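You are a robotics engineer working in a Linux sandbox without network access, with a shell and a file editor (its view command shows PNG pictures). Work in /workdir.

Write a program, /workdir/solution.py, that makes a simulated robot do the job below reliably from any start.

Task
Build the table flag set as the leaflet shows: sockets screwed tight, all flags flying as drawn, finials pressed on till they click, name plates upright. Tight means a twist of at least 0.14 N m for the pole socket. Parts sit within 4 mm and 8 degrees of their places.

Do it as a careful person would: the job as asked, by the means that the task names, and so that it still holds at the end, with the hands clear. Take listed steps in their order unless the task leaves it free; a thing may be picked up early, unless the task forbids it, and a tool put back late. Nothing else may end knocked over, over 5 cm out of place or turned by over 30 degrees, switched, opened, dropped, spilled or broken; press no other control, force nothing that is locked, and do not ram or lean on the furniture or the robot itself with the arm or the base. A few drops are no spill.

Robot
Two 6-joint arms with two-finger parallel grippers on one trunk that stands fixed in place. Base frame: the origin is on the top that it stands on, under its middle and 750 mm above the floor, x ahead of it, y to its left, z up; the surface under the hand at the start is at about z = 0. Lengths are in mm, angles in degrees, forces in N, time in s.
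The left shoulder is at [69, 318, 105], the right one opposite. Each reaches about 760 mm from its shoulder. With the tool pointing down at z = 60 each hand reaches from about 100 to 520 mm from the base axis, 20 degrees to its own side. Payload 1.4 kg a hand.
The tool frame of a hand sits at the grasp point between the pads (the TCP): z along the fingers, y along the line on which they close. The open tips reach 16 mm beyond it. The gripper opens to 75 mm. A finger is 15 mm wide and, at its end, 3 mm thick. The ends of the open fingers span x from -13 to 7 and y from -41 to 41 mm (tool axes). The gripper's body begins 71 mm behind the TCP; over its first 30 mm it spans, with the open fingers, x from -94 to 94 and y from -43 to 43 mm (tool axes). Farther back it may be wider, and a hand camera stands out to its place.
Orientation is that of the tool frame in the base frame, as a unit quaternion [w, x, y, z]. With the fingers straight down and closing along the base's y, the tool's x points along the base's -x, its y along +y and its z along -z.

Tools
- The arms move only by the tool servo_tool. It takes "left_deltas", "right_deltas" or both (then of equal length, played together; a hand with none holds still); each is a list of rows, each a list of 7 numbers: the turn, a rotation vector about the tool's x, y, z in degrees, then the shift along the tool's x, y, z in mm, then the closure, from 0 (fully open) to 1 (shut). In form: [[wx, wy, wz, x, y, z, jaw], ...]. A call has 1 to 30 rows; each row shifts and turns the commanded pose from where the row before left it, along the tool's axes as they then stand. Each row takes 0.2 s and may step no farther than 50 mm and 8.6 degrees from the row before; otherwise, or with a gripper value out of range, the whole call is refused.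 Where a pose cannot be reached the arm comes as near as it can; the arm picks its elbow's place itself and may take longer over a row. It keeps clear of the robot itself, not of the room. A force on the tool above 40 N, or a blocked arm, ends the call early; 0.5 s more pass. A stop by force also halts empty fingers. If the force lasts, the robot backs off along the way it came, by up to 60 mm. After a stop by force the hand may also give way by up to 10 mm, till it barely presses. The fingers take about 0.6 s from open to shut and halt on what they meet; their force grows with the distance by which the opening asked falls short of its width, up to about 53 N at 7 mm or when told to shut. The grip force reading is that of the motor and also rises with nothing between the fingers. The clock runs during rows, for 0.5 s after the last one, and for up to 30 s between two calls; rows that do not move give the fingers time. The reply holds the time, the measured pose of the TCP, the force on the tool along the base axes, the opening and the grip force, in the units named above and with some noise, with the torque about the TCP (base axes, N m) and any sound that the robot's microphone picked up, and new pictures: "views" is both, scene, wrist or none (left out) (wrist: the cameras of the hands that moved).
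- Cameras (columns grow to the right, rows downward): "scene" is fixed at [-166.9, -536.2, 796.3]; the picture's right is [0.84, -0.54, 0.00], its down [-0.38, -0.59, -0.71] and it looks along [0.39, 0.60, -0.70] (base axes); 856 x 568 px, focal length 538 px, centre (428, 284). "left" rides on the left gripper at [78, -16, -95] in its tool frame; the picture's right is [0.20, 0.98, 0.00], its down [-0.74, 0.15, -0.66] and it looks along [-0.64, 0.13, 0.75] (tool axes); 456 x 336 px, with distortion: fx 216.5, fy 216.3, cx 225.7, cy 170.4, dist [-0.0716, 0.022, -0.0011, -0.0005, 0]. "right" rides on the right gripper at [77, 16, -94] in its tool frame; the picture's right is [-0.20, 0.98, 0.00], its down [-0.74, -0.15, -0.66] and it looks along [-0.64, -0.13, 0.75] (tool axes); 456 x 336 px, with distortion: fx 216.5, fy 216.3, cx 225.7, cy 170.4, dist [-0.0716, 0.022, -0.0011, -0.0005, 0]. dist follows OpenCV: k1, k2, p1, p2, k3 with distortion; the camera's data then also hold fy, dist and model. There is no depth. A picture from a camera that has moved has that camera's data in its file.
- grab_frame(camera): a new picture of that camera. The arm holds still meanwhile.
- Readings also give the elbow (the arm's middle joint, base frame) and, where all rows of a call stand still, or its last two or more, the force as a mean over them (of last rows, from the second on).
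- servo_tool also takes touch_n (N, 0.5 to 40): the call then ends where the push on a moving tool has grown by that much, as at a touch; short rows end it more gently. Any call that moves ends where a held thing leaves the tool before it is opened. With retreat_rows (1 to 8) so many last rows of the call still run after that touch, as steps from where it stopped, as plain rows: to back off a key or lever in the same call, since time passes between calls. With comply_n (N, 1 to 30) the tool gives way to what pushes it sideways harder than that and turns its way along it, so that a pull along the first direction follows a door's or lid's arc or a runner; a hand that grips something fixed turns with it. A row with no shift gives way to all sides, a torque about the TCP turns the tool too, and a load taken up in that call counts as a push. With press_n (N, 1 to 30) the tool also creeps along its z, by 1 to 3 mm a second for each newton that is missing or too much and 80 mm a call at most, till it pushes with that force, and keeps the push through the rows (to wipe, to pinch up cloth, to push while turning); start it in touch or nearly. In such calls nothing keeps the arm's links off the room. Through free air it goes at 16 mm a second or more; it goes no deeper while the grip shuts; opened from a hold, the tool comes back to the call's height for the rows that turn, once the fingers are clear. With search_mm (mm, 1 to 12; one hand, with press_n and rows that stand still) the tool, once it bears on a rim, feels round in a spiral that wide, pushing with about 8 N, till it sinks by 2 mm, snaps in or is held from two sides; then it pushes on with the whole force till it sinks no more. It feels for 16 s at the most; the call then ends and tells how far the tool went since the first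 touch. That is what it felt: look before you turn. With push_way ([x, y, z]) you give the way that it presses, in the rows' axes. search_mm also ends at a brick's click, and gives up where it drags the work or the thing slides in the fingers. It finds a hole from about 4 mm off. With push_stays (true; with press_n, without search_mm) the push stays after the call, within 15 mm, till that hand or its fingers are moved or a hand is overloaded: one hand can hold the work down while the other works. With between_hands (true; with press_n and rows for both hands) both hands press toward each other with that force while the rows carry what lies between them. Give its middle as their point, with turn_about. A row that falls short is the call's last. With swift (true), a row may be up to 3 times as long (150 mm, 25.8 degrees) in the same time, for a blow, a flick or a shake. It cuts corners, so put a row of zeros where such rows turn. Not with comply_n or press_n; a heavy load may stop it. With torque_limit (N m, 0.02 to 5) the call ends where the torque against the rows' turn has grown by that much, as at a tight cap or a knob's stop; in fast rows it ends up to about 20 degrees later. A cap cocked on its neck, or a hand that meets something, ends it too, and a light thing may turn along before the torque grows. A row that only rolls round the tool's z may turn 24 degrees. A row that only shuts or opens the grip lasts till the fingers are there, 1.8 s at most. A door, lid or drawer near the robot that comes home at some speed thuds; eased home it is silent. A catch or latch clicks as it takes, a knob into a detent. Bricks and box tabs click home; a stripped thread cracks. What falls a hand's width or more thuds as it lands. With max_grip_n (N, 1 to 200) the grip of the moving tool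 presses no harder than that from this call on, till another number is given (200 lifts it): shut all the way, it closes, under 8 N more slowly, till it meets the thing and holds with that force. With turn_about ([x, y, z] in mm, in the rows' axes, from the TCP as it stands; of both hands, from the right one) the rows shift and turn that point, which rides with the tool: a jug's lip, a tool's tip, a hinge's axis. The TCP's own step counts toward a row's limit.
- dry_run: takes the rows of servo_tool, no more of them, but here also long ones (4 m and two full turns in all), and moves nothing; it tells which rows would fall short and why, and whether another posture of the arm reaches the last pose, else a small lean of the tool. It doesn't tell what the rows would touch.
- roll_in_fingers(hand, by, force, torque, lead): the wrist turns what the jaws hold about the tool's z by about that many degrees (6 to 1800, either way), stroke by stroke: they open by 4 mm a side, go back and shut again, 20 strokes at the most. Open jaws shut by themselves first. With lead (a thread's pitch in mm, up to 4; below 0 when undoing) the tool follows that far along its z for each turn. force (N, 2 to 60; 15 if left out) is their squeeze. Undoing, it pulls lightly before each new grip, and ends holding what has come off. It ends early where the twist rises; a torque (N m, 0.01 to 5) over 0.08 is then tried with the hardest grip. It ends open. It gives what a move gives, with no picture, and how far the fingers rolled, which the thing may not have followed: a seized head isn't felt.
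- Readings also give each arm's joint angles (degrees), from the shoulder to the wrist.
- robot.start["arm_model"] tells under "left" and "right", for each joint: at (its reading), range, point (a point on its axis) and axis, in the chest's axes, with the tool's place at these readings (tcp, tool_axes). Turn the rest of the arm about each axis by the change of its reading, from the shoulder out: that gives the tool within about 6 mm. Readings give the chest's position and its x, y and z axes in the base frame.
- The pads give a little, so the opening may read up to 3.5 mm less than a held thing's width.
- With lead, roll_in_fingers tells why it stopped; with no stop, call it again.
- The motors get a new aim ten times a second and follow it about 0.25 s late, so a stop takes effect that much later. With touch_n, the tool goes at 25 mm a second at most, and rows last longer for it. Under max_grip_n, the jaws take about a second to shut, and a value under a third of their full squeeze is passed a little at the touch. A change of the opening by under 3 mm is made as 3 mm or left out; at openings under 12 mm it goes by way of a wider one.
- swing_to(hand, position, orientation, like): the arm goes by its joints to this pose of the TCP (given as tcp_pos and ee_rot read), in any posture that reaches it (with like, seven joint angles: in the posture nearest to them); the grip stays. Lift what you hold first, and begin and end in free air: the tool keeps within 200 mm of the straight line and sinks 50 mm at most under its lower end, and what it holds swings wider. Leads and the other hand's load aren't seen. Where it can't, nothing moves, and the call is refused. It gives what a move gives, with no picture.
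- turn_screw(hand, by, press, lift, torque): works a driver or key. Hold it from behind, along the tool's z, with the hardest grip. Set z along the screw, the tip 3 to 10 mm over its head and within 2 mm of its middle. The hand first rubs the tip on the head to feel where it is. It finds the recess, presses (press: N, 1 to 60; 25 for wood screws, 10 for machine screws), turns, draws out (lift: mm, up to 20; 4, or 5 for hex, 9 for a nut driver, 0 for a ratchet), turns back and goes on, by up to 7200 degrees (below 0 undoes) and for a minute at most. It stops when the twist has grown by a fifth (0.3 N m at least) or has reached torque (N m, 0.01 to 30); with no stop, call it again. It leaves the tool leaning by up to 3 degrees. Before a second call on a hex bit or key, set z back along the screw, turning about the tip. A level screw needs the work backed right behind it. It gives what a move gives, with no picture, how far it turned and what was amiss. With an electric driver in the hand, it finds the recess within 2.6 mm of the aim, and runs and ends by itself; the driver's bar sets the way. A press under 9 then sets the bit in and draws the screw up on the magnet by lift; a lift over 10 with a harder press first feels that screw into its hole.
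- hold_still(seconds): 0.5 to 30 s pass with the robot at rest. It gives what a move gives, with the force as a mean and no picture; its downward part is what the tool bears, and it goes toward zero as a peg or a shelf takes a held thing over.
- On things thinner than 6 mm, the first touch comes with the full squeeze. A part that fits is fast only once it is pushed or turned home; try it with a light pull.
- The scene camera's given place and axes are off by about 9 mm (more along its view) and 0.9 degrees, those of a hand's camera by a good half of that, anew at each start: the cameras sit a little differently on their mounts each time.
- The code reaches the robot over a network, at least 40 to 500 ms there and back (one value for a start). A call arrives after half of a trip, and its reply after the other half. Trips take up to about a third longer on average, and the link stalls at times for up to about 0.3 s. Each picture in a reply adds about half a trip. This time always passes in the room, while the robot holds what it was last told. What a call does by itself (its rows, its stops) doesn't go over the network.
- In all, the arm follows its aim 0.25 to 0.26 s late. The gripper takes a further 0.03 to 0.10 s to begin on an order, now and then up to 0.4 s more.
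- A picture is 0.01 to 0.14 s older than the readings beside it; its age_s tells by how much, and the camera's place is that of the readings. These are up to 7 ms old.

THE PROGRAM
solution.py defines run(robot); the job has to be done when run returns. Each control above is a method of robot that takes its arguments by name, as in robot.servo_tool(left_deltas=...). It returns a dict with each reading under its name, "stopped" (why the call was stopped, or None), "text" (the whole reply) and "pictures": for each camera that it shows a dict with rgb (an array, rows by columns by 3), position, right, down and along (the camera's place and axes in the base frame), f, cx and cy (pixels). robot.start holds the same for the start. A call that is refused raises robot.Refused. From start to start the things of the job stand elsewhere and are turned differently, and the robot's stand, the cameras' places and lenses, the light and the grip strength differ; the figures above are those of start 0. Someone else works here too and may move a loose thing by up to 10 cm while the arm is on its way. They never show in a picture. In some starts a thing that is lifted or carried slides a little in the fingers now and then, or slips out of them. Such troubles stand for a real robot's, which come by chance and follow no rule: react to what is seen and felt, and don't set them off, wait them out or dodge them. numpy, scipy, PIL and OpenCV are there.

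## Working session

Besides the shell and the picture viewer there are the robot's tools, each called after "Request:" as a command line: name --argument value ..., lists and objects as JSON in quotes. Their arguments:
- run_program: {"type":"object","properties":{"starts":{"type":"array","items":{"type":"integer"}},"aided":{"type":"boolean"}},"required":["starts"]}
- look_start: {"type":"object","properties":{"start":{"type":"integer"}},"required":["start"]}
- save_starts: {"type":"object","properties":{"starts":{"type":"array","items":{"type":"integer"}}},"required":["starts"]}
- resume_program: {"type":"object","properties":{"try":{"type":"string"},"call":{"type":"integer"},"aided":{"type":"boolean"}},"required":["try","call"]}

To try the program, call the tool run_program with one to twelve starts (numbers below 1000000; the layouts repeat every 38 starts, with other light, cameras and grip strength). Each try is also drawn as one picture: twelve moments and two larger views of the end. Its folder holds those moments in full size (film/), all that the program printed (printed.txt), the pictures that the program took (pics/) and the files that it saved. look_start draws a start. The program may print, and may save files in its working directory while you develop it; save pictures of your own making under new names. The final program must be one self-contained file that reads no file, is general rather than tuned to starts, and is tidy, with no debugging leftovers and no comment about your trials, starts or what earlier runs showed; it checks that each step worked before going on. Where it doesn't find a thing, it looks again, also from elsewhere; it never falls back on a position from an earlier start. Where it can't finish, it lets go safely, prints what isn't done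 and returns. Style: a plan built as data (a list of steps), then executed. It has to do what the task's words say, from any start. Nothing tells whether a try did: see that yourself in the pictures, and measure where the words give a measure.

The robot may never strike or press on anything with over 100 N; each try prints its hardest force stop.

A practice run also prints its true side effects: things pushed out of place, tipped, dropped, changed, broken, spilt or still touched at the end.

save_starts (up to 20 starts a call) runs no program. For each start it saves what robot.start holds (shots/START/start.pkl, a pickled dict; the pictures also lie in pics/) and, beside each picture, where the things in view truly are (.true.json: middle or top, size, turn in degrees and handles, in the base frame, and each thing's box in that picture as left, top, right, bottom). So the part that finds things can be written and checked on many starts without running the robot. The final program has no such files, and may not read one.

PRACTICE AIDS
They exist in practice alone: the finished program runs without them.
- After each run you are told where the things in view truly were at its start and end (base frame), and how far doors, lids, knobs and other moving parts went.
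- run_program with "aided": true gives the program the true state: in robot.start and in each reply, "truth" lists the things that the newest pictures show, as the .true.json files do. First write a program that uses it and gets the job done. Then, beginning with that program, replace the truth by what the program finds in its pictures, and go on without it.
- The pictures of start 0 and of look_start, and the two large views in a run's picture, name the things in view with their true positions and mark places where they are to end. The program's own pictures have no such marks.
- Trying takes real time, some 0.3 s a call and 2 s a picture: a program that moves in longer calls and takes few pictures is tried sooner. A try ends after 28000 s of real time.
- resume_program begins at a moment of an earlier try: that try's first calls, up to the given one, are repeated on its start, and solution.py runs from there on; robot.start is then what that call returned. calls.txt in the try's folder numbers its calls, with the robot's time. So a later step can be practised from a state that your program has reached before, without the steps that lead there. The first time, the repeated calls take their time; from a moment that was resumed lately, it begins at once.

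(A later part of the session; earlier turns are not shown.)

```bash
cd /workdir && python vv.py 043_start90 "Germany plate" 65 3 986 988 991 1000 1002 1013 1015 1028 1031 && echo ok
```

```text
ok
```

View /workdir/v/a.png

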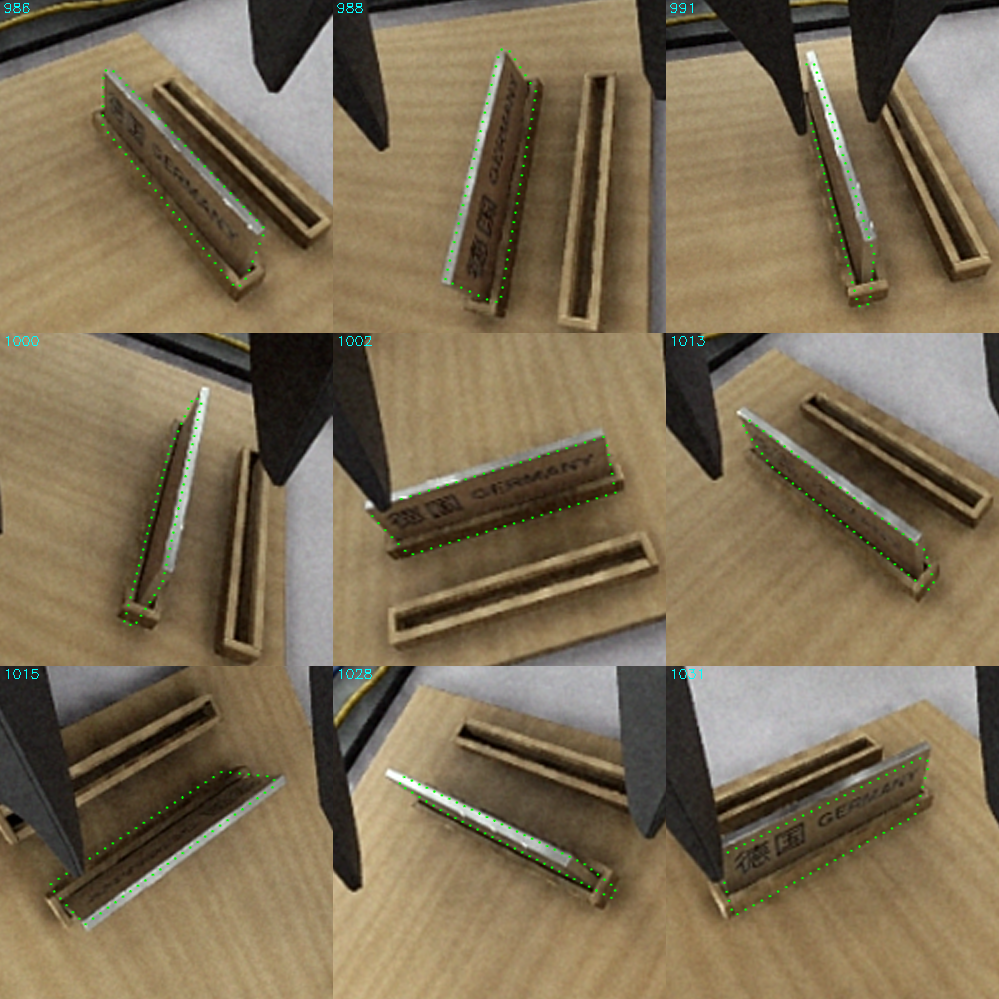

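```bash
cd /workdir && python - <<'E'
from vv import *
np.set_printoptions(precision=1,suppress=True)
import glob,re
for run,cs in (('043_start90',(983,991,1004,1018,1033,1040)),('043_start68',(1062,1067,1080,1087))):
    for c in cs:
        try: v=vload(run,c)
        except FileNotFoundError: print(run,c,'none',[k for k in calls(run) if abs(k-c)<5]); continue
        b=[t for t in v.things if t.kind is FLAG_BOARD][0]
        print(run,c,'board z',b.pose[2,3].round(1),'lean',lean(b.pose).round(1),[(t.kind.name[0],t.pose[2,3].round(1),(inverse(b.pose)@t.pose)[:3,3]) for t in v.things if t.kind in PLATES and t.pose[2,3]<18],'cam z',v.camera[2,3].round(0))
E
grep -h -A4 "plate scores" runs/04[0-3]*/out.txt | grep -c "pick miss"; grep -h "missed the .* plate" runs/04[0-3]*/out.txt | sort | uniq -c; sed -n 1,60p src/d_vision.py | head -5; grep -n "def fit_thing" -A22 src/*.py
```

```text
043_start90 983 board z 0.3 lean 0.9 [('G', 6.9, array([ -2.2, -54.6,   6.3]))] cam z 146.0
043_start90 991 board z 0.3 lean 0.9 [('G', 1.7, array([ -3.7, -54.4,   1.1]))] cam z 148.0
043_start90 1004 board z 0.3 lean 0.9 [('G', 0.6, array([ -3.8, -57.3,  -0. ]))] cam z 124.0
043_start90 1018 board z 0.3 lean 0.9 [('G', -2.1, array([ -3.4, -55.7,  -2.6]))] cam z 102.0
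043_start90 1033 board z 0.3 lean 0.9 [('G', 1.1, array([ -3.6, -54.4,   0.5]))] cam z 173.0
043_start90 1040 board z 0.3 lean 0.9 [] cam z 169.0
043_start68 1062 board z -0.0 lean 0.1 [('C', 6.8, array([ -0.1, -90.2,   7. ])), ('G', 7.7, array([ -0.1, -54.7,   7.8]))] cam z 184.0
043_start68 1067 board z -0.0 lean 0.1 [('C', 2.6, array([  2.3, -93. ,   2.8])), ('G', 7.7, array([ -0.1, -54.7,   7.8]))] cam z 124.0
043_start68 1080 none [1077, 1079, 1081]
043_start68 1087 board z -0.0 lean 0.1 [('C', 2.5, array([  2.2, -92.5,   2.6]))] cam z 114.0
17
      1 stand the China plate in its slot: the fingers missed the China plate and shut to 13 mm
      1 stand the Germany plate in its slot: the fingers missed the Germany plate and shut to 0 mm
      3 stand the Germany plate in its slot: the fingers missed the Germany plate and shut to 13 mm


# ---------------------------------------------------------------- pictures

FOCAL, CENTRE, FRAME = 240.0, np.array([279.5, 205.5]), (560, 412)
src/h_search.py:83:def fit_thing(kind, start, views, others, slack=None, reaches=(7, 4, 3, 2), pivot=None):
src/h_search.py-84-    """The thing with its outline fitted to the views, scored from 0 to about 1 by edges and colours."""
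src/h_search.py-85-    slack = (5, 5, 5) + (min(15, 800 / kind.size.max()),) * 3 if slack is None else slack
src/h_search.py-86-    near = [other for other in others if other.distance(carry(start, [kind.middle]))[0] < 200 and other.kind is not LEAFLET]
src/h_search.py-87-    blockers = [piece for other in near for piece in other.pieces()]
src/h_search.py-88-    fit = fit_outline(kind.drawn, start, views, slack, blockers, reaches, pivot=kind.middle if pivot is None else pivot)
src/h_search.py-89-    colours = agreement(kind, fit.pose[None], views)[0] if kind.colours else fit.support
src/h_search.py-90-    return Thing(kind, fit.pose, float(np.sqrt(fit.support * max(colours, 0.01)) * ramp(fit.count, 0, 30)), fit.support if fit.count > 12 else np.nan)
src/h_search.py-91-
src/h_search.py-92-
src/h_search.py-93-def right_way_round(thing, views, others):
src/h_search.py-94-    """The best of the poses in which a thing with much the same outline could be lying."""
src/h_search.py-95-    if thing.kind in FLAGS:
src/h_search.py-96-        flips = [shift(49, 0, 30) @ turn(axis, 180) @ shift(-49, 0, -30) for axis in (X, Y, Z)]
src/h_search.py-97-    elif thing.kind is BASE:
src/h_search.py-98-        flips = [shift(x) @ turn(Z, half_turn) for x in (0, -12, 12, -24, 24) for half_turn in (0, 180)][1:]
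src/h_search.py-99-    elif thing.kind in (BOARD, POLE_BOARD, FLAG_BOARD):
src/h_search.py-100-        flips = [turn(Z, 90)]
src/h_search.py-101-    else:
src/h_search.py-102-        flips = [shift(*thing.kind.middle) @ turn(X, 180) @ shift(*-thing.kind.middle)]
src/h_search.py-103-    return max([thing] + [fit_thing(thing.kind, thing.pose @ flip, views, others) for flip in flips], key=Thing.merit)
src/h_search.py-104-
src/h_search.py-105-
```

```bash
cd /workdir && grep -n "TROUBLE\|free way" runs/043_start88/out.txt | head -12; c=$(grep -m1 -B1 "no free way" runs/043_start88/out.txt | grep -o "call [0-9]*" | cut -d' ' -f2); echo $c; cat t113.py | head -40
```

```text
77:TROUBLE at call 265 []
78:screw the office socket tight: the right arm finds no free way
80:TROUBLE at call 268 []
85:TROUBLE at call 274 []
86:screw the Germany socket tight: the right arm finds no free way
88:TROUBLE at call 276 []
93:TROUBLE at call 282 []
94:screw the office socket tight: the right arm finds no free way
96:TROUBLE at call 284 []
98:TROUBLE at call 290 []
99:put the part down: the right arm finds no free way
103:TROUBLE at call 296 []
265
exec(open('t112.py').read().split('for d in')[0])
best={}
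for d in sorted(glob.glob('runs/04[0-3]_start*')):
    try: L=pickle.load(open(d+'/log.pkl','rb'))['calls']
    except Exception: continue
    n=0
    for name,k,r in L:
        n+=name!='dry_run'
        if name=='servo_tool' and 'short' not in r['text'] and length(np.array(r['left_tcp_pos'])-r['right_tcp_pos'])<230:
            (A,na),(B,nb)=(parts(SIDES[h],rd(r,h),r[h+'_gripper_width']) for h in SIDES)
            G=length(A[:,None,:3]-B[None,:,:3])-A[:,None,3]-B[None,:,3]
            g=[x.rstrip('0123456789') if not x.startswith('hull') else x for x in na]; g=np.array([{'hull0':'tip','hull1':'tip','hull2':'mid','hull3':'mid','hull4':'big'}.get(x,x) for x in g])
            for a in('tip','mid','big','cam'):
                for b in ('tip','mid','big','cam','wrist','fore','hand'):
                    v=min(G[g==a][:,g==b].min(),G[g==b][:,g==a].min()); best.setdefault((a,b),{}); best[a,b][d[-11:]]=min(best[a,b].get(d[-11:],99),v)
for k,v in best.items(): print(k,sorted(round(x) for x in v.values())[:12])
```

```bash
cd /workdir && sed -n 66,80p runs/043_start88/out.txt | cut -c1-170; python lc.py 043_start88 256 268 | cut -c1-260; python - <<'E'
import pickle
L=pickle.load(open('/workdir/runs/043_start88/log.pkl','rb'))['calls']; n=0
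for name,k,r in L:
    n+=name!='dry_run'
    if n==259 and name!='dry_run': print(r['text'][:700])
E
```

```text
      line up 0.7 1.78930758864956 [-0.11 -0.05 -0.16  0.15  0.26  0.15] 9
    in hand: width 16.7 support 0.81 n 128 [-0.09  0.03 -0.2   0.08  1.54  0.13] [0.24 0.13 0.53 0.44 0.33 0.94]
    base seen 0.66 0.85 [-1.1  -1.23 -0.07] [ 0.05 -0.01 -0.2 ]
      line up 0.5 0.5707462466767367 [-0.08 -0.07 -0.26  0.2   0.57  0.25] 28
    peck [0. 0.] above [-0.13 -0.52  2.52] reached [-1.55 -2.13  1.51] [-1.57 -2.77  1.5 ] [1.4 1.1 3.6]
      line up 0.5 0.5772566368766414 [ 0.02 -0.2  -0.16 -0.07  0.72  0.15] 60
    peck [0.25 1.  ] above [-0.25  1.18  2.44] reached [-1.13 -0.92  1.66] [-1.56 -1.27  1.62] [-1.1  0.2  3.9]
      line up 0.7 0.5775524231908791 [-0.04 -0.42  0.13 -0.47  0.64  0.01] 83
    in hand: width 16.2 support 0.80 n 126 [-0.43 -0.06 -0.24 -0.9  -0.24 -0.02] [0.24 0.13 0.55 0.47 0.34 0.94]
    side view 0.56 n 302 [ 1.27  4.14 -6.14] way [-0.34 -0.9   0.28]
    side view 0.67 n 222 [-8.87  0.74 -0.66] way [-0.86  0.21  0.46]
TROUBLE at call 265 []
screw the office socket tight: the right arm finds no free way
    in hand: width 16.2 support 0.81 n 123 [-0.18  0.17 -0.37  2.04  0.19 -0.12] [0.24 0.13 0.55 0.45 0.33 0.94]
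TROUBLE at call 268 []
256 servo r 1 views=wrist [280 -98  63] [ 17   2 131  28  35 -16] w 75.0 F [0 0 1] 
256 dry_r r 30 every row is in reach
257 servo r 30 [184   9 143] [ 74  15  82  81 114  68] w 75.0 F [0 4 2] 
258 servo r 4 [202 -15 100] [ 73  23  85  83 122  66] w 75.0 F [-1 -1  2] 
259 servo r 1 views=wrist [202 -15 100] [ 73  23  85  83 122  66] w 75.0 F [ 1 -2  1] 
259 dry_r r 29 right hand would fall short: row 3, 4, 5, 6, 7, 8, 9, 10, 26 (row 3: the arm would meet the other arm; short by 22.0 mm and 5.0 degrees; another posture of the arm reaches the last pose)
260 servo r 5 [212   3 125] [ 75  22  81  82 127  66] w 75.0 F [1 5 0] right hand out of reach, approached as far as the arm can: row 3 (row 3: the arm would meet the other arm; short by 25.0 mm and 6.0 degrees)
260 dry_r r 5 right hand would fall short: row 1, 2, 3, 4 (row 1: the arm would meet the other arm; short by 10.0 mm and 1.0 degrees; no clear posture reaches the last pose from here; it does with the tool turned by [8.0, 12.0, 4.0] degrees abo
261 servo r 5 [212   3 125] [ 75  22  81  82 127  66] w 75.0 F [ 1  1 -1] right hand out of reach, approached as far as the arm can: row 1 (row 1: the arm would meet the other arm; short by 10.0 mm and 1.0 degrees)
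261 dry_r r 5 right hand would fall short: row 1, 2, 3, 4 (row 1: the arm would meet the other arm; short by 10.0 mm and 1.0 degrees; no clear posture reaches the last pose from here; it does with the tool turned by [8.0, 12.0, 4.0] degrees abo
262 servo r 5 [212   4 126] [ 75  22  81  82 127  66] w 75.0 F [ 1  1 -2] right hand out of reach, approached as far as the arm can: row 1 (row 1: the arm would meet the other arm; short by 10.0 mm and 1.0 degrees)
262 dry_r r 5 right hand would fall short: row 1, 2, 3, 4 (row 1: the arm would meet the other arm; short by 10.0 mm and 1.0 degrees; no clear posture reaches the last pose from here; it does with the tool turned by [8.0, 12.0, 4.0] degrees abo
263 servo r 5 [212   4 126] [ 75  22  81  82 127  66] w 75.0 F [ 0  2 -2] right hand out of reach, approached as far as the arm can: row 1 (row 1: the arm would meet the other arm; short by 9.0 mm and 1.0 degrees)
263 dry_r r 5 right hand would fall short: row 1, 2, 3, 4 (row 1: the arm would meet the other arm; short by 10.0 mm and 1.0 degrees; no clear posture reaches the last pose from here; it does with the tool turned by [8.0, 12.0, 4.0] degrees abo
264 servo r 5 [212   4 126] [ 75  22  81  82 127  66] w 75.0 F [ 1  1 -1] right hand out of reach, approached as far as the arm can: row 1 (row 1: the arm would meet the other arm; short by 10.0 mm and 1.0 degrees)
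264 dry_r r 5 right hand would fall short: row 1, 2, 3, 4 (row 1: the arm would meet the other arm; short by 10.0 mm and 1.0 degrees; no clear posture reaches the last pose from here; it does with the tool turned by [8.0, 12.0, 4.0] degrees abo
265 servo r 5 [212   4 126] [ 75  22  81  82 127  66] w 75.0 F [ 0  2 -1] right hand out of reach, approached as far as the arm can: row 1 (row 1: the arm would meet the other arm; short by 9.0 mm and 1.0 degrees)
266 servo l 5 [287 -25  92] [ 30  26 109  43  31  94] w 16.2 F [-4  0 -3] 
267 servo l 1 views=wrist [287 -25  93] [ 30  26 109  43  31  94] w 16.2 F [-2  0 -3] 
268 servo r 5 [201  11 146] [ 77  22  76  86 127  68] w 75.0 F [ 0 -5 -2] right hand out of reach, approached as far as the arm can: row 4 (row 4: the arm would meet the other arm; short by 4.0 mm and 0.0 degrees)
268 dry_r r 6 right hand would fall short: row 1, 2, 3, 4, 5, 6 (row 1: the arm would meet the other arm; short by 16.0 mm and 4.0 degrees; another posture of the arm reaches the last pose)
clock: 791.7
left_tcp_pos: [285.7, -25.5, 81.7]
left_ee_rot: [-0.427, -0.447, 0.745, -0.249]
left_wrist_force: [-0.3, 0.1, 0.8]
left_mean force: [-0.05, 0.15, 0.87]
left_wrist_torque: [0.03, 0.12, -0.02]
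left_gripper_width: 16.2
left_grasp_force: 24.2
left_joint angles: [30.6, 26.8, 0.0, 110.1, 40.0, 30.8, 94.3]
left_elbow: [180.0, 228.9, 340.9]
right_tcp_pos: [202.4, -15.0, 99.8]
right_ee_rot: [0.224, -0.082, 0.954, -0.18]
right_wrist_force: [0.7, -2.0, 1.4]
right_mean force: [-0.65, -0.94, 0.79]
right_wrist_torque: [0.02, 0.06, 0.0]
right_gripper_width: 75.0
right_grasp_force: 0.0
right_joint angles: [73.1, 23.4, 0.0, 84.6, 82.9, 121.7, 66.4]
right_elbow: [95.9, -181.0, 347.0]
right joints
```

```bash
cd /workdir && cat > t114.py <<'E'
from vv import *
from tt import truth_at
import glob,sys
np.set_printoptions(precision=1,suppress=True)
class C:
    def __init__(s,things): s.things=things; s.base=[t for t in things if t.kind is BASE][0]
    def others(s,*b): return [t for t in s.things if t not in b and t.kind is not UNSEEN.kind]
import S,io,contextlib
def cases(pat):
    for d in sorted(glob.glob('runs/'+pat)):
        run=d[5:]; cs=[c for c in calls(run) if c>600]; was={}
        for i,c in enumerate(cs[:-1]):
            P=pickle.load(open(f'{d}/views/{c:04d}.pkl','rb'))['things']
            for n,p,h in P:
                if 'plate' in n:
                    seated=not h and 19<p[2,3]<25 and lean(p)<2
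                    if seated and not was.get(n): yield run,c,cs[i+1],n
                    was[n]=seated
if __name__=='__main__':
  for run,c,c2,n in cases('043*'):
    a,b=vload(run,c),vload(run,c2); cell=C(b.things); plate=[t for t in b.things if t.kind.name==n][0]; point=plate.middle()
    with contextlib.redirect_stdout(io.StringIO()): views=[by_base(cell,v,point) for v in (a,b)]
    T=[t for t in truth_at(run,c) if n.lower().split()[0] in t['name'] and 'plate' in t['name']]
    out=[]
    for vs in (views,views[:1]):
        fits=[fit_thing(plate.kind,dipped(plate.pose@shift(z=8)@turn(X,back)@shift(y=-np.sign(back)*1.5,z=-8),end,0,PROUD),vs,cell.others(plate),(1.2,1.2,.8,2,.7,.7),(3,2,2)) for end in (0,1,-1) for back in (0,11,-11)]
        s=np.nan_to_num([f.support for f in fits])+np.array([.08,.04,.04,.04,0,0,.04,0,0]); f=fits[s.argmax()]; rel=inverse(plate.pose)@f.pose
        out.append(f"{s.argmax()} {f.support:.2f} (up {fits[0].support:.2f} y {carry(inverse(plate.pose)@fits[0].pose,[(0,0,34)])[0,1]:.1f}) ytop {carry(rel,[(0,0,34)])[0,1]:.1f} ends {carry(rel,[(45,0,34),(-45,0,34)])[:,2]-34}")
    print(run[-2:],c,n[0],'truth',[(t['centre'][2],t['tilt']) for t in T][:1],*out,sep=' | ')
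E
python -c "import build; build.build((),'S.py')"; python t114.py
```

```text
63 | 1157 | C | truth | [(39.0, 0)] | 0 0.67 (up 0.67 y 0.4) ytop 0.4 ends [-0.5 -0.7] | 3 0.53 (up 0.42 y 0.1) ytop -0.1 ends [0.  7.9]
63 | 1215 | G | truth | [(39.0, 0)] | 0 0.99 (up 0.99 y 0.5) ytop 0.5 ends [-0.6 -0.5] | 0 1.00 (up 1.00 y 0.5) ytop 0.5 ends [-0.4 -0.3]
67 | 975 | C | truth | [(39.0, 0)] | 0 0.71 (up 0.71 y 0.0) ytop 0.0 ends [-0.7 -0. ] | 0 0.79 (up 0.79 y -0.1) ytop -0.1 ends [-0.4 -0.4]
67 | 1017 | G | truth | [(39.0, 0)] | 0 0.86 (up 0.86 y -0.0) ytop -0.0 ends [-1.3 -1. ] | 0 0.98 (up 0.98 y 0.0) ytop 0.0 ends [-1.  -0.6]
68 | 1108 | G | truth | [(39.0, 0)] | 0 0.88 (up 0.88 y -0.3) ytop -0.3 ends [-1.2 -0.8] | 0 0.96 (up 0.96 y -0.0) ytop -0.0 ends [-0.7 -0.4]
68 | 1144 | C | truth | [(39.0, 0)] | 0 0.77 (up 0.77 y -1.8) ytop -1.8 ends [-0.8 -0.6] | 3 0.64 (up 0.51 y 0.4) ytop -1.1 ends [0.  7.9]
72 | 842 | C | truth | [(39.0, 0)] | 0 0.75 (up 0.75 y -0.8) ytop -0.8 ends [-2.  -1.9] | 0 0.75 (up 0.75 y -0.3) ytop -0.3 ends [-0.3 -0.3]
72 | 881 | G | truth | [(39.0, 0)] | 0 0.91 (up 0.91 y -0.2) ytop -0.2 ends [-0.8 -0.9] | 0 0.93 (up 0.93 y -0.1) ytop -0.1 ends [ 0.  -0.1]
86 | 833 | C | truth | [(44.0, 6)] | 6 0.48 (up 0.32 y 0.1) ytop 0.1 ends [ 7.7 -1.6] | 3 0.46 (up 0.39 y 0.0) ytop 0.2 ends [0.2 8.1]
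86 | 877 | G | truth | [(44.0, 6)] | 0 0.79 (up 0.79 y -0.4) ytop -0.4 ends [-0.2 -0.8] | 0 0.96 (up 0.96 y -0.2) ytop -0.2 ends [ 0.1 -0.1]
87 | 941 | C | truth | [(44.0, 6)] | 6 0.69 (up 0.54 y -0.1) ytop 0.6 ends [ 6.9 -1.8] | 0 0.67 (up 0.67 y -0.1) ytop -0.1 ends [ 0.3 -0.2]
87 | 1003 | G | truth | [(44.0, 6)] | 2 0.71 (up 0.63 y 0.2) ytop 5.5 ends [-0.2 -2.1] | 3 0.81 (up 0.75 y -0.0) ytop -1.3 ends [0.2 8.1]
89 | 760 | C | truth | [(39.0, 8)] | 2 0.71 (up 0.63 y 0.7) ytop 7.3 ends [ 0.  -0.2] | 0 0.58 (up 0.58 y 0.6) ytop 0.6 ends [ 0.7 -0.4]
89 | 800 | G | truth | [(39.0, 0)] | 0 0.91 (up 0.91 y 0.0) ytop 0.0 ends [-0.7 -0.4] | 0 0.94 (up 0.94 y 0.0) ytop 0.0 ends [-0.5 -0.1]
90 | 980 | C | truth | [(39.0, 0)] | 0 0.77 (up 0.77 y 0.4) ytop 0.4 ends [-1.  -1.4] | 0 0.75 (up 0.75 y 0.4) ytop 0.4 ends [ 0.2 -0.6]
90 | 1060 | G | truth | [(39.0, 0)] | 0 0.93 (up 0.93 y 1.5) ytop 1.5 ends [-0.5 -0.5] | 0 1.00 (up 1.00 y 1.0) ytop 1.0 ends [-0.4 -0.9]
91 | 951 | C | truth | [(39.0, 0)] | 0 0.67 (up 0.67 y 1.9) ytop 1.9 ends [-0.7 -0.9] | 0 0.49 (up 0.49 y 1.2) ytop 1.2 ends [ 0.7 -1. ]
91 | 998 | G | truth | [(39.0, 0)] | 0 0.96 (up 0.96 y 0.4) ytop 0.4 ends [-0.9 -1.3] | 0 1.00 (up 1.00 y 0.2) ytop 0.2 ends [-0.7 -1.2]
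92 | 1032 | C | truth | [(39.0, 0)] | 0 0.82 (up 0.82 y 0.0) ytop 0.0 ends [-1.3 -1.7] | 0 0.77 (up 0.77 y 0.2) ytop 0.2 ends [-1.  -0.1]
92 | 1071 | G | truth | [(39.0, 0)] | 0 1.00 (up 1.00 y 0.6) ytop 0.6 ends [-0.3 -0.8] | 0 1.00 (up 1.00 y 0.3) ytop 0.3 ends [-0.4  0. ]
```

```bash
cd /workdir && for s in 86 87 89; do echo $s; grep "stances" runs/043_start$s/out.txt | cut -c1-120; done; python -c "
from tt import *
track('043_start86','germany name',860,930); print([c for c in vcalls('043_start86') if 860<c<930])
"; python vv.py 043_start89 "China plate" 60 2 760 763 2>/dev/null || python -c "
from tt import *
print([c for c in vcalls('043_start89') if 755<c<770])"
```

```text
86
    stances [40 52 54 41 35 32 50 42 61] way [ 0.12 -0.87  0.48]
    stances [85 84 70 80 62 73 86 71 78] way [-0.03 -0.79  0.61]
    stances [103  85  83  76  63  74  75  62  74] way [-0.12 -0.77  0.63]
87
    stances [63 28 39 45 13 23 73 11 45] way [-0.16  0.86  0.49]
    stances [80 20 53 42 16 15 47 15 29] way [-0.08  0.87  0.49]
    stances [69 44 69 57 59 55 72 66 58] way [ 0.01 -0.84  0.54]
    stances [90 85 81 74 69 58 71 62 62] way [ 0.13 -0.82  0.55]
89
    stances [71 43 61 39 12 30 44 14 39] way [-0.11  0.86  0.5 ]
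    stances [105  62  92  76  47  83  75  45  71] way [-0.3   0.65  0.7 ]
861 (356, -102, 68, -28, 7); 864 (354, -103, 54, -28, 7); 877 (354, -100, 44, -28, 6); 900 (351, -98, 39, -28, 0); 
[861, 864, 877, 880, 883, 900, 904, 906, 910, 919, 922, 924, 926, 929]
[760, 764, 767, 769]
```

```bash
cd /workdir && cat > t115.py <<'E'
from t114 import *
ims=[]
for run,c,c2,n in [x for x in cases('043_start8[679]')]:
    a,b=vload(run,c),vload(run,c2); cell=C(b.things); plate=[t for t in b.things if t.kind.name==n][0]; point=plate.middle()
    with contextlib.redirect_stdout(io.StringIO()): views=[by_base(cell,v,point) for v in (a,b)]
    for v,k in zip(views,(c,c2)): ims.append(shot(v,point,60,300,[plate],f'{run[-2:]} {k}'))
cv2.imwrite('v/a.png',mont(ims,4))
E
python t115.py && echo ok
```

```text
ok
```

View /workdir/v/a.png

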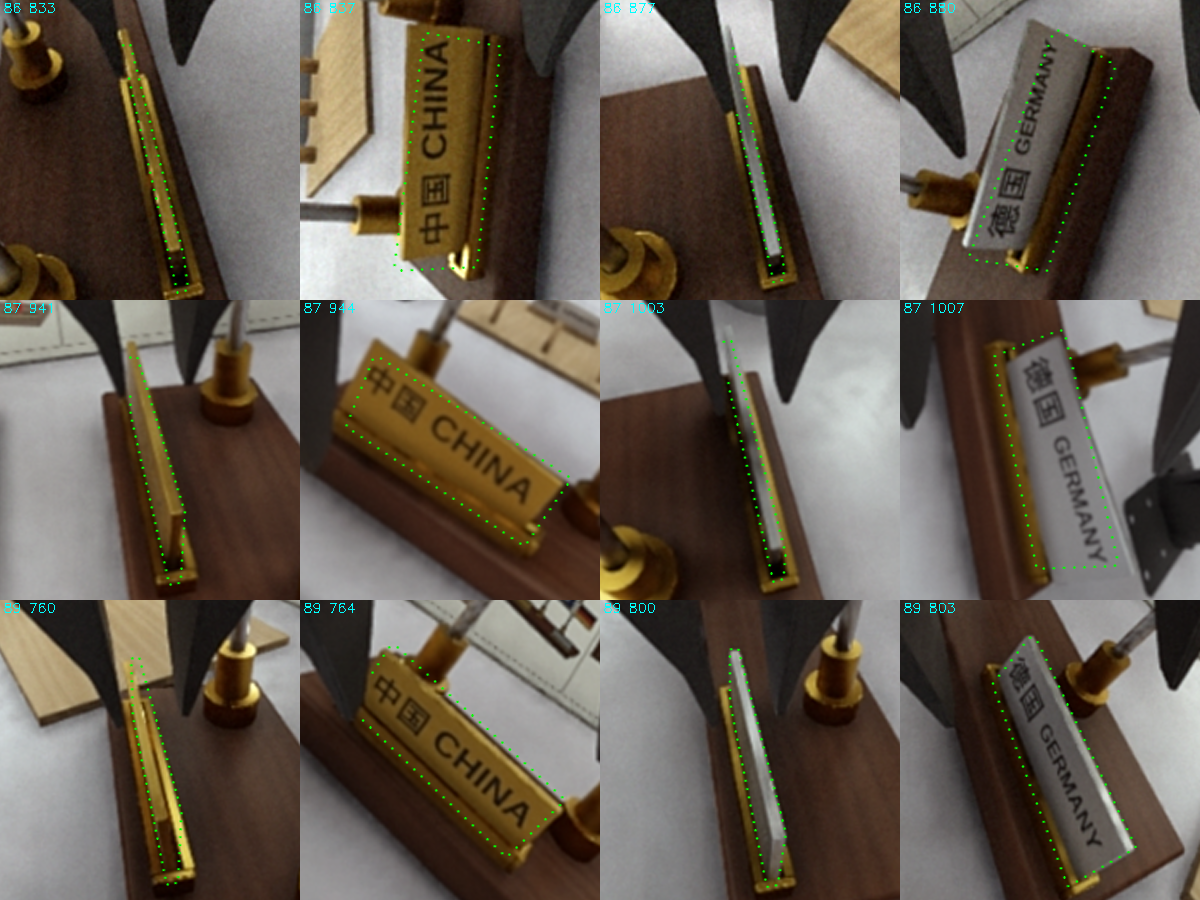

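```bash
cd /workdir && grep -n "def lettering_up" -A16 src/*.py | cut -d- -f3- ; grep -n "def sample" -A8 src/*.py | cut -d- -f3-; grep -n "    def shows" -A8 src/*.py | cut -d- -f3-;  grep -n "    def pixels" -A4 src/*.py | cut -d- -f3-
```

```text
src/h_search.py:121:def lettering_up(plate, views):
    """The pose of a name plate, turned over if the views show its lettering in the lower half."""
    over, darker = plate.pose @ shift(z=plate.kind.size[Z]) @ turn(X, 180), 0
    spots = carry(np.array([plate.pose, over]), np.column_stack(grid(np.arange(-36, 36), [0], (21, 23, 25))))
    for view in views:
        light = np.log(sample(view.rgb, view.pixels(spots)).mean(-1) + 1)
        darker += sample(view.open, view.pixels(spots)).min(0) / 255 @ (light[0] - light[1]) * abs(unit(view.camera[:3, 3] - plate.middle()) @ over[:3, Y])
    return over if darker > 0 else plate.pose


def second_opinions(thing, views, others):
    """The thing fitted afresh round the same place: from every way in which it may rest or, if it has no colour, by its edges alone."""
    kind = thing.kind
    if not kind.colours:
        starts = [best_shift(kind.drawn, thing.pose, views, 20)]
    else:
        poses = shift(*thing.middle()[:2], BOARD_TOP / 2) @ turn(Z, np.arange(0, 360, 20)) @ kind.rests[:, None]
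src/d_vision.py:18:def sample(image, pixels):
    """The image's values at pixels (rows x columns x 2), 0 outside it."""
    return cv2.remap(image, pixels.astype(np.float32), None, cv2.INTER_LINEAR)


def to_pixels(points):
    return np.where(points[..., 2:] > 15, points[..., :2] / np.maximum(points[..., 2:], 15) * FOCAL + CENTRE, -9)


src/d_vision.py:84:    def shows(self, points):
        """The share of the points that lie in the open part of the picture."""
        return sample(self.open, self.pixels(points)[None]).mean() / 255

    def paint(self, canvas, solid, T, value=1, corner=(0, 0)):
        """Fills the piece's shape in a canvas whose first pixel is the picture's pixel corner."""
        corners = carry(inverse(self.camera) @ T, solid.corners)
        if corners[:, 2].max() > 25:
            flat = to_pixels(corners if corners[:, 2].min() >= 20 else clip_near(corners)) - corner
src/d_vision.py:81:    def pixels(self, points):
        return to_pixels(carry(inverse(self.camera), points))

    def shows(self, points):
        """The share of the points that lie in the open part of the picture."""
```

```bash
cd /workdir && cat > t116.py <<'E'
from t114 import *
import os
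def data():
    if os.path.exists('v/t116.pkl'): return pickle.load(open('v/t116.pkl','rb'))
    D=[]
    for run,c,c2,n in cases('043*'):
        a,b=vload(run,c),vload(run,c2); cell=C(b.things); plate=[t for t in b.things if t.kind.name==n][0]; point=plate.middle()
        with contextlib.redirect_stdout(io.StringIO()): views=[by_base(cell,v,point) for v in (a,b)]
        T=[t for t in truth_at(run,c) if n.lower().split()[0] in t['name'] and 'plate' in t['name']]
        D.append((run,c,c2,n,T[0]['tilt'],[v.camera for v in views],plate.pose))
    pickle.dump(D,open('v/t116.pkl','wb')); return D
def views_of(d):
    run,c,c2,n,tilt,cams,P=d; return [v.moved(cam@inverse(v.camera),.4) for v,cam in zip((vload(run,c),vload(run,c2)),cams)]
def slope(view,P):
    xs,zs,dips=np.arange(-38,38.1,.5),np.arange(10,33.1,.5),np.arange(-8,8.1,.5)
    face=np.sign(carry(inverse(P),[view.camera[:3,3]])[0,Y])*2
    x,z=np.meshgrid(xs,zs); out=[]
    for dip in dips:
        px=view.pixels(carry(P@turn(Y,dip),np.stack([x,0*x+face,z],-1).reshape(-1,3))).reshape(*x.shape,2)
        L=np.log(sample(view.rgb,px).mean(-1)+10); op=sample(view.open,px)/255
        G=np.abs(np.diff(L,axis=1))*op[:,1:]*op[:,:-1]; prof=np.minimum(G,.15).sum(1)/(op.sum(1)+1)
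        out.append((np.diff(cv2.GaussianBlur(prof[:,None],(1,3),0)[:,0])**2).sum())
    out=np.array(out); return dips[out.argmax()],out.max()/np.median(out),op.mean()
if __name__=='__main__':
    ims=[]
    for d in data():
        run,c,c2,n,tilt,cams,P=d; v=views_of(d)[1]; x,z=np.meshgrid(np.arange(-55,55,.4),np.arange(48,-4,-.4))
        s=np.sign(carry(inverse(P),[v.camera[:3,3]])[0,Y])
        im=sample(np.clip(v.rgb*v.gains*1.15,0,255).astype(np.uint8)[...,::-1].copy(),v.pixels(carry(P,np.stack([-s*x,0*x+2*s,z],-1).reshape(-1,3))).reshape(*x.shape,2))
        r=slope(v,P); print(run[-2:],c,n[0],tilt,np.round(r,2)); cv2.putText(im,f'{run[-2:]} t{tilt} s{r[0]}',(3,12),0,.45,(255,255,0),1); ims.append(im)
    cv2.imwrite('v/a.png',mont(ims,4))
E
python t116.py && echo ok
```

```text
63 1157 C 0 [-0.5  1.5  1. ]
63 1215 G 0 [-1.5  1.3  1. ]
67 975 C 0 [0.  1.5 1. ]
67 1017 G 0 [-1.5  1.5  1. ]
68 1108 G 0 [1.  1.6 1. ]
68 1144 C 0 [0.5 1.8 1. ]
72 842 C 0 [0.5 1.6 1. ]
72 881 G 0 [2.  1.4 1. ]
86 833 C 6 [-5.5  2.8  1. ]
86 877 G 6 [-5.   1.4  1. ]
87 941 C 6 [-6.   1.9  1. ]
87 1003 G 6 [-4.  2.  1.]
89 760 C 8 [0.  1.6 1. ]
89 800 G 0 [-1.   1.6  1. ]
90 980 C 0 [0.5 1.5 1. ]
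90 1060 G 0 [1.  1.6 1. ]
91 951 C 0 [0.5 1.5 1. ]
91 998 G 0 [-1.   1.5  1. ]
92 1032 C 0 [-1.   1.8  1. ]
92 1071 G 0 [-1.5  1.4  1. ]
ok
```

View /workdir/v/a.png

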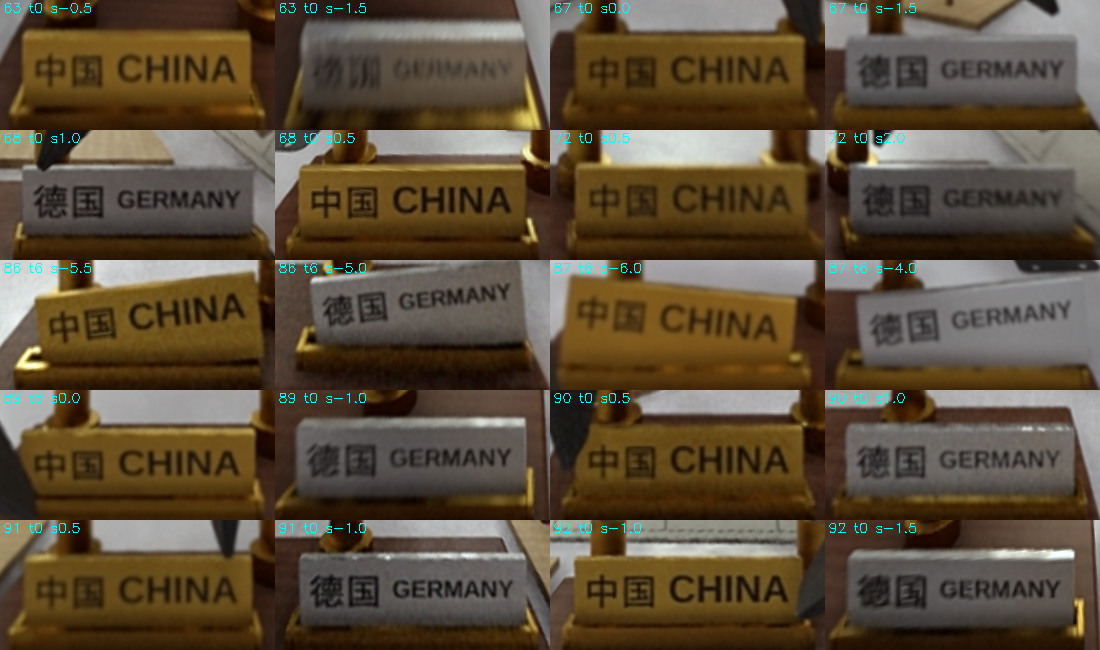

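```bash
cd /workdir && cat > t117.py <<'E'
from t116 import *
def lettering(view,P):
    x,z=np.meshgrid(np.arange(-42,42.1,.5),np.arange(8,38.1,.5)); face=2*np.sign(carry(inverse(P),[view.camera[:3,3]])[0,Y])
    px=view.pixels(carry(P,np.dstack([x,0*x+face,z]).reshape(-1,3))).reshape(*x.shape,2)
    L=np.log(sample(view.rgb,px).mean(-1)+10).astype(np.float32)
    ink=np.minimum(cv2.morphologyEx(L,cv2.MORPH_BLACKHAT,np.ones((1,9))),.4)*(cv2.erode(sample(view.open,px),np.ones((5,9)))>250)
    dip,h=grid(np.arange(-9,9.1,.5),np.arange(16,29.1,.5))
    off=np.abs(z-h[:,None,None]+np.radians(dip)[:,None,None]*x)
    w=np.interp(off,(0,3,7.5,10,12),(1,1,-1,-1,0))
    s=(w*ink).mean((1,2)); return dip[s.argmax()],h[s.argmax()],100*s.max()
for d in data():
    run,c,c2,n,tilt,cams,P=d; views=views_of(d); b=vload(run,c2); cell=C(b.things); plate=[t for t in b.things if t.kind.name==n][0]
    fits=[fit_thing(plate.kind,P@shift(y=-np.sign(back)*1.5,z=8)@turn(X,back)@shift(z=-8),views,cell.others(plate),(1.2,1.2,.8,1,.7,.7),(3,2,2)) for back in (0,9,-9,15,-15)]
    print(run[-2:],c,n[0],tilt,np.round(lettering(views[1],P),2),[f'{100*f.support:.0f}/{carry(inverse(P)@f.pose,[(0,0,34)])[0,1]:.1f}' for f in fits])
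E
python t117.py
```

```text
63 1157 C 0 [ 0.  20.5  3.5] ['67/0.4', '55/-4.1', '67/3.7', '34/-5.9', '26/8.3']
63 1215 G 0 [ 2.5 19.5  1.2] ['99/0.5', '53/-4.9', '89/4.7', '48/-7.7', '83/8.6']
67 975 C 0 [ 0.  20.   3.1] ['72/0.1', '53/-3.4', '50/5.3', '41/-6.3', '72/7.4']
67 1017 G 0 [ 1.  20.   2.1] ['86/-0.0', '55/-4.6', '79/4.4', '45/-8.0', '84/8.0']
68 1108 G 0 [-1.  20.   3.4] ['89/-0.4', '85/-6.2', '77/4.5', '71/-7.6', '64/8.2']
68 1144 C 0 [ 0.  20.   3.8] ['76/-1.7', '60/-4.8', '43/5.2', '54/-7.1', '34/6.7']
72 842 C 0 [-0.5 20.5  2.9] ['76/-0.8', '52/-5.6', '41/5.7', '43/-7.7', '27/7.8']
72 881 G 0 [-1.5 20.5  1.7] ['91/-0.2', '81/-6.5', '77/5.0', '80/-6.6', '49/8.3']
86 833 C 6 [-7.5 25.   3.4] ['32/0.1', '33/-4.1', '35/5.6', '21/-8.5', '30/7.8']
86 877 G 6 [-9.  29.   2.1] ['77/-0.3', '66/-6.3', '69/4.4', '76/-8.5', '59/8.2']
87 941 C 6 [-5.5 24.   2.8] ['54/-0.1', '24/-5.3', '28/6.3', '20/-8.2', '43/8.0']
87 1003 G 6 [-7.5 23.5  2.2] ['60/0.0', '55/-7.0', '70/5.4', '53/-7.7', '51/8.9']
89 760 C 8 [ 0.5 18.5  3.6] ['62/0.6', '7/-6.0', '56/4.3', '7/-7.9', '75/7.3']
89 800 G 0 [ 1.5 20.5  2.7] ['91/0.0', '51/-6.1', '90/4.5', '50/-8.7', '60/7.6']
90 980 C 0 [ 1.  20.   3.4] ['77/0.4', '35/-5.4', '61/4.7', '30/-8.4', '52/9.3']
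90 1060 G 0 [ 1.  20.   2.5] ['93/1.4', '68/-6.4', '97/5.0', '72/-8.7', '91/8.9']
91 951 C 0 [ 0.5 20.   3.2] ['67/1.9', '36/-4.5', '66/4.9', '34/-6.5', '63/5.9']
91 998 G 0 [ 1.  20.   3.4] ['97/0.5', '59/-5.3', '91/4.2', '63/-8.2', '82/7.3']
92 1032 C 0 [ 1.  20.   3.8] ['82/0.0', '48/-4.7', '49/5.8', '46/-7.3', '66/8.7']
92 1071 G 0 [ 1.5 20.   3.1] ['100/0.6', '55/-5.9', '96/4.6', '55/-8.4', '70/8.1']
```

```bash
cd /workdir && grep -n "sticks on its way\|flag yaw\|  lower\|move: .* w 14.6" runs/043_start68/out.txt | sed -n '7,60p' | cut -c1-150 | sed 's/  */ /g'; grep -c "flag sticks on its way" runs/04[0-3]*/out.txt | grep -v ":0"
```

```text
336: move: right cost 13.8 w 14.6 grasp at [-4.33 13.34 47.33] tilt 70 goal [349.39 131.06 118.9 ] lean 0
348: move: right cost 2.3 w 14.6 grasp at [-8.19 0. 40.25] tilt 50 goal [244.4 130.08 119. ] lean 0
355: move: right cost 2.2 w 14.6 grasp at [-6.86 -0.02 39.02] tilt 49 goal [244.4 130.08 119. ] lean 0
356: flag yaw 40.000000000000036 14.6 28
364: lower 37.22407811636404 [ -1.12 -0.27 -25.49 -0.41 0.19 0.13] [1.8 5.3 2.1] 6.9 14.7
365: lower 13.352076829941552 [ -0.83 -0.4 -49.38 -0.13 0.11 -0.02] [-1.1 -1.9 -1.9] 7.1 14.7
366: lower -1.4091310099334464 [ 0.41 -0.35 -64.18 0.23 -0.05 -0.19] [1.3 4.5 1.8] 6.5 14.7
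374: move: right cost 2.8 w 14.6 grasp at [-8.19 0. 40.25] tilt 50 goal [139.4 129.11 119.11] lean 0
382: move: right cost 2.0 w 14.6 grasp at [-12.05 -1. 36.91] tilt 48 goal [139.4 129.11 119.11] lean 0
383: flag yaw 50.000000000000036 14.6 28
410: lower 39.204157045828666 [ 0.2 -0.14 -22.86 0.17 -0.1 0.04] [0.7 4.3 3.8] 6.8 14.7
411: lower 16.57607283567141 [ 0.11 -0.1 -45.49 0.18 -0.1 0.03] [1. 3.5 2.7] 6.8 14.7
412: lower -2.3643802274243484 [ -0.11 -0.5 -64.43 0.26 -0.06 0.03] [0.4 2. 2.4] 6.8 14.7
432: move: left cost 13.6 w 14.6 grasp at [-5.65 11.59 29.16] tilt 90 goal [349.39 131.06 118.9 ] lean 0
437: move: left cost 9.6 w 14.6 grasp at [-6.53 13.53 27.41] tilt 89 goal [349.39 131.06 118.9 ] lean 0
438: flag yaw 10.000000000000014 14.6 22
446: lower 43.77151068568345 [ 1.16 -1.61 -17.46 -0.27 -1.49 -0.27] [1. 0. 2.7] 6.7 13.6
447: lower 30.52593935732621 [ 1.19 0.29 -30.92 -0.33 -2.62 -0.13] [-1.5 -1.2 3.3] 7.2 13.6
449:fly the Germany flag: the German flag sticks on its way down
458: move: left cost 13.5 w 14.6 grasp at [-5.65 11.59 17.16] tilt 90 goal [349.39 131.06 118.9 ] lean 0
463: move: left cost 9.4 w 14.6 grasp at [-6.35 13.02 15.4 ] tilt 89 goal [349.39 131.06 118.9 ] lean 0
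464: flag yaw 6.585058158980995e-16 14.6 22
472: lower 42.411203802193896 [ -0.03 -0.95 -18.97 -0.05 -1.26 -0.28] [-1.5 0.4 4.9] 6.2 13.6
473: lower 42.22762108798871 [ 0.6 -3.02 -19.84 -0.67 -5.62 -1.48] [-1.8 0.6 7.1] 7.2 13.6
475:fly the Germany flag: the German flag sticks on its way down
479: move: left cost 9.6 w 14.6 grasp at [-6.26 14.03 14.45] tilt 91 goal [349.39 131.06 118.9 ] lean 0
480: flag yaw 6.585058158980995e-16 14.6 22
488: lower 43.021824713828366 [ 0.87 0.5 -20.03 -0.03 -1.21 0.01] [-0.5 0.2 3.2] 6.5 13.6
489: lower 42.93123750573976 [ 1.65 -2.77 -20.77 -0.44 -5.55 -1.03] [0.1 1.4 6.1] 7.6 14.0
491:fly the Germany flag: the German flag sticks on its way down
499: move: left cost 15.6 w 14.6 grasp at [-5.65 11.59 17.16] tilt 90 goal [349.39 131.06 118.9 ] lean 0
504: move: left cost 12.3 w 14.6 grasp at [-6.49 13.27 15.07] tilt 89 goal [349.39 131.06 118.9 ] lean 0
505: flag yaw 10.000000000000014 14.6 22
513: lower 35.385674746240696 [ -1.01 0.47 -23.61 0.06 0.4 0.06] [-0.7 -0.2 2.2] 6.5 13.6
514: lower 12.660635300100537 [ -0.85 -0.13 -46.39 0.02 0.1 0.05] [0.6 1. 2.7] 7.3 13.6
515: lower 0.14630693183968901 [ 0.69 0.03 -59.01 -0.06 -0.45 -0.13] [-1.2 0. 3.5] 6.9 14.0
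runs/040_start69/out.txt:3
runs/043_start68/out.txt:3
```

```bash
cd /workdir && sed -n '448p;474p;490p' runs/043_start68/out.txt; grep -n "== ck" runs/043_start68/out.txt | awk -F: '$1>425 && $1<520' | cut -c1-90; cat off.py | head -20; grep -n "sticks on its way" -B4 runs/040_start69/out.txt | cut -c1-130 | sed 's/  */ /g' | grep "lower\|TROUBLE"; grep  "move: .* w 14.6" runs/040_start69/out.txt | cut -c1-130 | sed 's/  */ /g' | tail -8
```

```text
TROUBLE at call 801 []
TROUBLE at call 846 []
TROUBLE at call 861 []
454:== ck 811 clock 2418 cpu 169 next 0 fly the Germany flag
477:== ck 848 clock 2528 cpu 176 next 0 fly the Germany flag
496:== ck 871 clock 2588 cpu 178 next 0 fly the Germany flag
# off.load(run, ck) -> the cell as checkpointed, without a robot
import S,pickle,time
from S import *
np.set_printoptions(precision=1,suppress=True,linewidth=170)
def _named():
    out={}
    for k,v in vars(S).items():
        if isinstance(v,type) and v.__module__=='S' or isinstance(v,(Kind,Thing,Grips)): out[k]=v
        elif isinstance(v,(tuple,list)) and v and isinstance(v[0],(Kind,Thing,Grips)): out.update({f'{k}{i}':x for i,x in enumerate(v)})
    return out
def load(run,ck):
    named=_named(); named['robot']=None
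    class U(pickle.Unpickler):
        def persistent_load(s,k): return named[k]
    with open(f'/workdir/runs/{run}/ck_{ck:04d}.pkl','rb') as f:
        pickle.load(f); cell,state=U(f).load()
    cell.busy=None; cell.zones=[]; cell.lost=getattr(cell,'lost',set()); cell.troubles=getattr(cell,'troubles',0)
    for a in cell.arms: a.riders=getattr(a,'riders',{}); a.shunned=getattr(a,'shunned',[]); a.heard=''; a.stale=getattr(a,'stale',0); a.arrived=getattr(a,'arrived',None)
    return cell
397- lower 49.76900771505538 [ 2.82 2.61 -11.65 2. -1.65 -0.29] [ 0.1 -0.8 2. ] 7.3 13.6
398-TROUBLE at call 777 []
421- lower 50.49344179517226 [ 0.74 1.49 -12.36 1.77 -1.24 0. ] [ 0.4 -1.2 2.3] 7.4 13.8
422-TROUBLE at call 812 []
436- lower 50.61495373496689 [ 0.31 1.07 -6.02 2.93 -2.11 -0.1 ] [-0.7 0.5 2.7] 7.4 13.8
437-TROUBLE at call 826 []
 move: right cost 4.4 w 14.6 grasp at [-6.17 15.16 24.74] tilt 99 goal [331.52 141.14 119.13] lean 0
 move: right cost 15.0 w 14.6 grasp at [-4.37 13.46 20.07] tilt 80 goal [334.83 36.19 119.26] lean 0
 move: right cost 3.8 w 14.6 grasp at [-5.71 16.76 17.98] tilt 80 goal [334.83 36.19 119.26] lean 0
 move: right cost 14.0 w 14.6 grasp at [-4.83 11.96 17.16] tilt 90 goal [334.83 36.19 119.26] lean 0
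 move: right cost 4.0 w 14.6 grasp at [-5.7 14.21 18.05] tilt 90 goal [334.83 36.19 119.26] lean 0
 move: right cost 4.3 w 14.6 grasp at [-5.92 14.82 17.11] tilt 92 goal [334.83 36.19 119.26] lean 0
 move: right cost 14.3 w 14.6 grasp at [-4.83 11.96 17.16] tilt 90 goal [334.83 36.19 119.26] lean 0
 move: right cost 3.9 w 14.6 grasp at [-5.87 14.84 17.42] tilt 89 goal [334.83 36.19 119.26] lean 0
```

```bash
cd /workdir && cat > t118.py <<'E'
import off,pickle,sys
from off import *
from vv import vload,calls
import cv2
from mont import mont
def reply(run,call):
    L=pickle.load(open(f'runs/{run}/log.pkl','rb'))['calls']; n=0
    for name,k,r in L:
        n+=name!='dry_run'
        if n==call and name!='dry_run': return r
for run,ck,call,name in (('043_start68',811,801,'left'),('043_start68',848,846,'left'),('043_start68',871,861,'left')):
    cell=load(run,ck); arm=[a for a in cell.arms if a.name==name][0]; arm.held=None; arm.take_readings(reply(run,call))
    print(call,arm.joints,'tool',arm.tool[:3,3],'x',arm.tool[:3,0],'z',arm.tool[:3,2])
    hand=moved_balls(arm.tool,gripper_balls(arm.side,14)); body=arm.body(arm.joints)
    for t in cell.things:
        if 'German f' in t.kind.name: continue
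        for lab,b in (('hand',hand),('body',body)):
            g=t.distance(b[:,:3])-b[:,3]
            if g.min()<22: print('   ',t.kind.name,t.pose[:3,3],lab,g.argmin(),g.min().round(1),carry(inverse(arm.tool),[b[g.argmin(),:3]])[0],b[g.argmin(),3])
E
python t118.py; python lc.py 043_start68 843 847 | cut -c1-200; grep -n "FINGER_BALLS =\|HAND_BALLS =" -A3 src/b_shapes.py | cut -c1-220
```

```text
801 [ -7.28 -30.41 160.83 -40.05  46.19   1.32] tool [339.64 143.74 175.35] x [ 0.03  0.01 -1.  ] z [ 0.6  -0.8   0.01]
    arm foot [ 60. 300.   0.] body 0 -44.0 [ 143.16 -137.57 -292.99] 50.0
    office flag [245.76 131.41 117.26] hand 48 -1.2 [ 4.   -8.84 10.  ] 1.8424632352941177
    pole [349.31 131.04  35.9 ] hand 3 2.8 [-5.31  8.47 14.3 ] 1.4709558823529412
846 [ -2.18 -19.55 157.77 -50.67  62.79   0.82] tool [342.16 141.77 174.61] x [ 0.07  0.   -1.  ] z [ 0.42 -0.91  0.03]
    arm foot [ 60. 300.   0.] body 0 -44.0 [ 128.14 -199.28 -266.36] 50.0
    office flag [245.76 131.41 117.26] hand 48 -1.8 [ 4.   -8.84 10.  ] 1.8424632352941177
    pole [349.31 131.04  35.9 ] hand 3 0.8 [-5.31  8.47 14.3 ] 1.4709558823529412
861 [ -1.68 -16.23 158.56 -58.66  64.81  -1.28] tool [342.79 141.01 174.43] x [ 0.11 -0.01 -0.99] z [ 0.4  -0.92  0.05]
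    arm foot [ 60. 300.   0.] body 0 -44.0 [ 115.12 -209.58 -265.42] 50.0
    office flag [245.76 131.41 117.26] hand 48 -1.0 [ 4.   -8.84 10.  ] 1.8424632352941177
    pole [349.31 131.04  35.9 ] hand 7 0.6 [-8.56  8.84 10.  ] 1.8424632352941177
843 servo l 6 [348 148 205] [  1 -26 151 -35  27  -2] w 13.6 F [-1  0  2] 
844 servo l 8 max_grip_n=4 [347 147 186] [  1 -23 156 -43  27  -2] w 13.6 F [-2  0  5] 
845 servo l 8 max_grip_n=4 [347 146 184] [  1 -21 158 -53  26  -2] w 13.6 F [-4  1  8] 
846 servo l 5 [347 146 184] [  1 -20 158 -54  26  -2] w 13.6 F [-2  1  7] 
847 servo l 15 [350 148 234] [  1 -28 149 -38  27  -2] w 13.6 F [ 0 -1 -3] 
134:FINGER_BALLS = finger_balls()
135-SHUT_FINGERS = np.concatenate([FINGER_BALLS, FINGER_BALLS * (1, -1, 1, 1)])
136-FINGER_HULL = np.array([(-5, 0, 0, 22), (-25, 0, -35, 38)])
137:HAND_BALLS = np.array([(x, y, -73, 14) for x in (-82, -56, -30, -4) for y in (-31, -10, 10, 31)]
138-                      + [(-83, y, -100, 14) for y in (-25, 0, 25)] + [(-44, 0, z, 32) for z in (-100, -130, -165)]
139-                      + [(x, 0, -122 + (x + 15) / 8, 13) for x in (-5, 15, 35, 55, 70)])
140-# The robot keeps this wider hull of a hand off its own shoulders and feet, and then falls short of the pose asked.
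```

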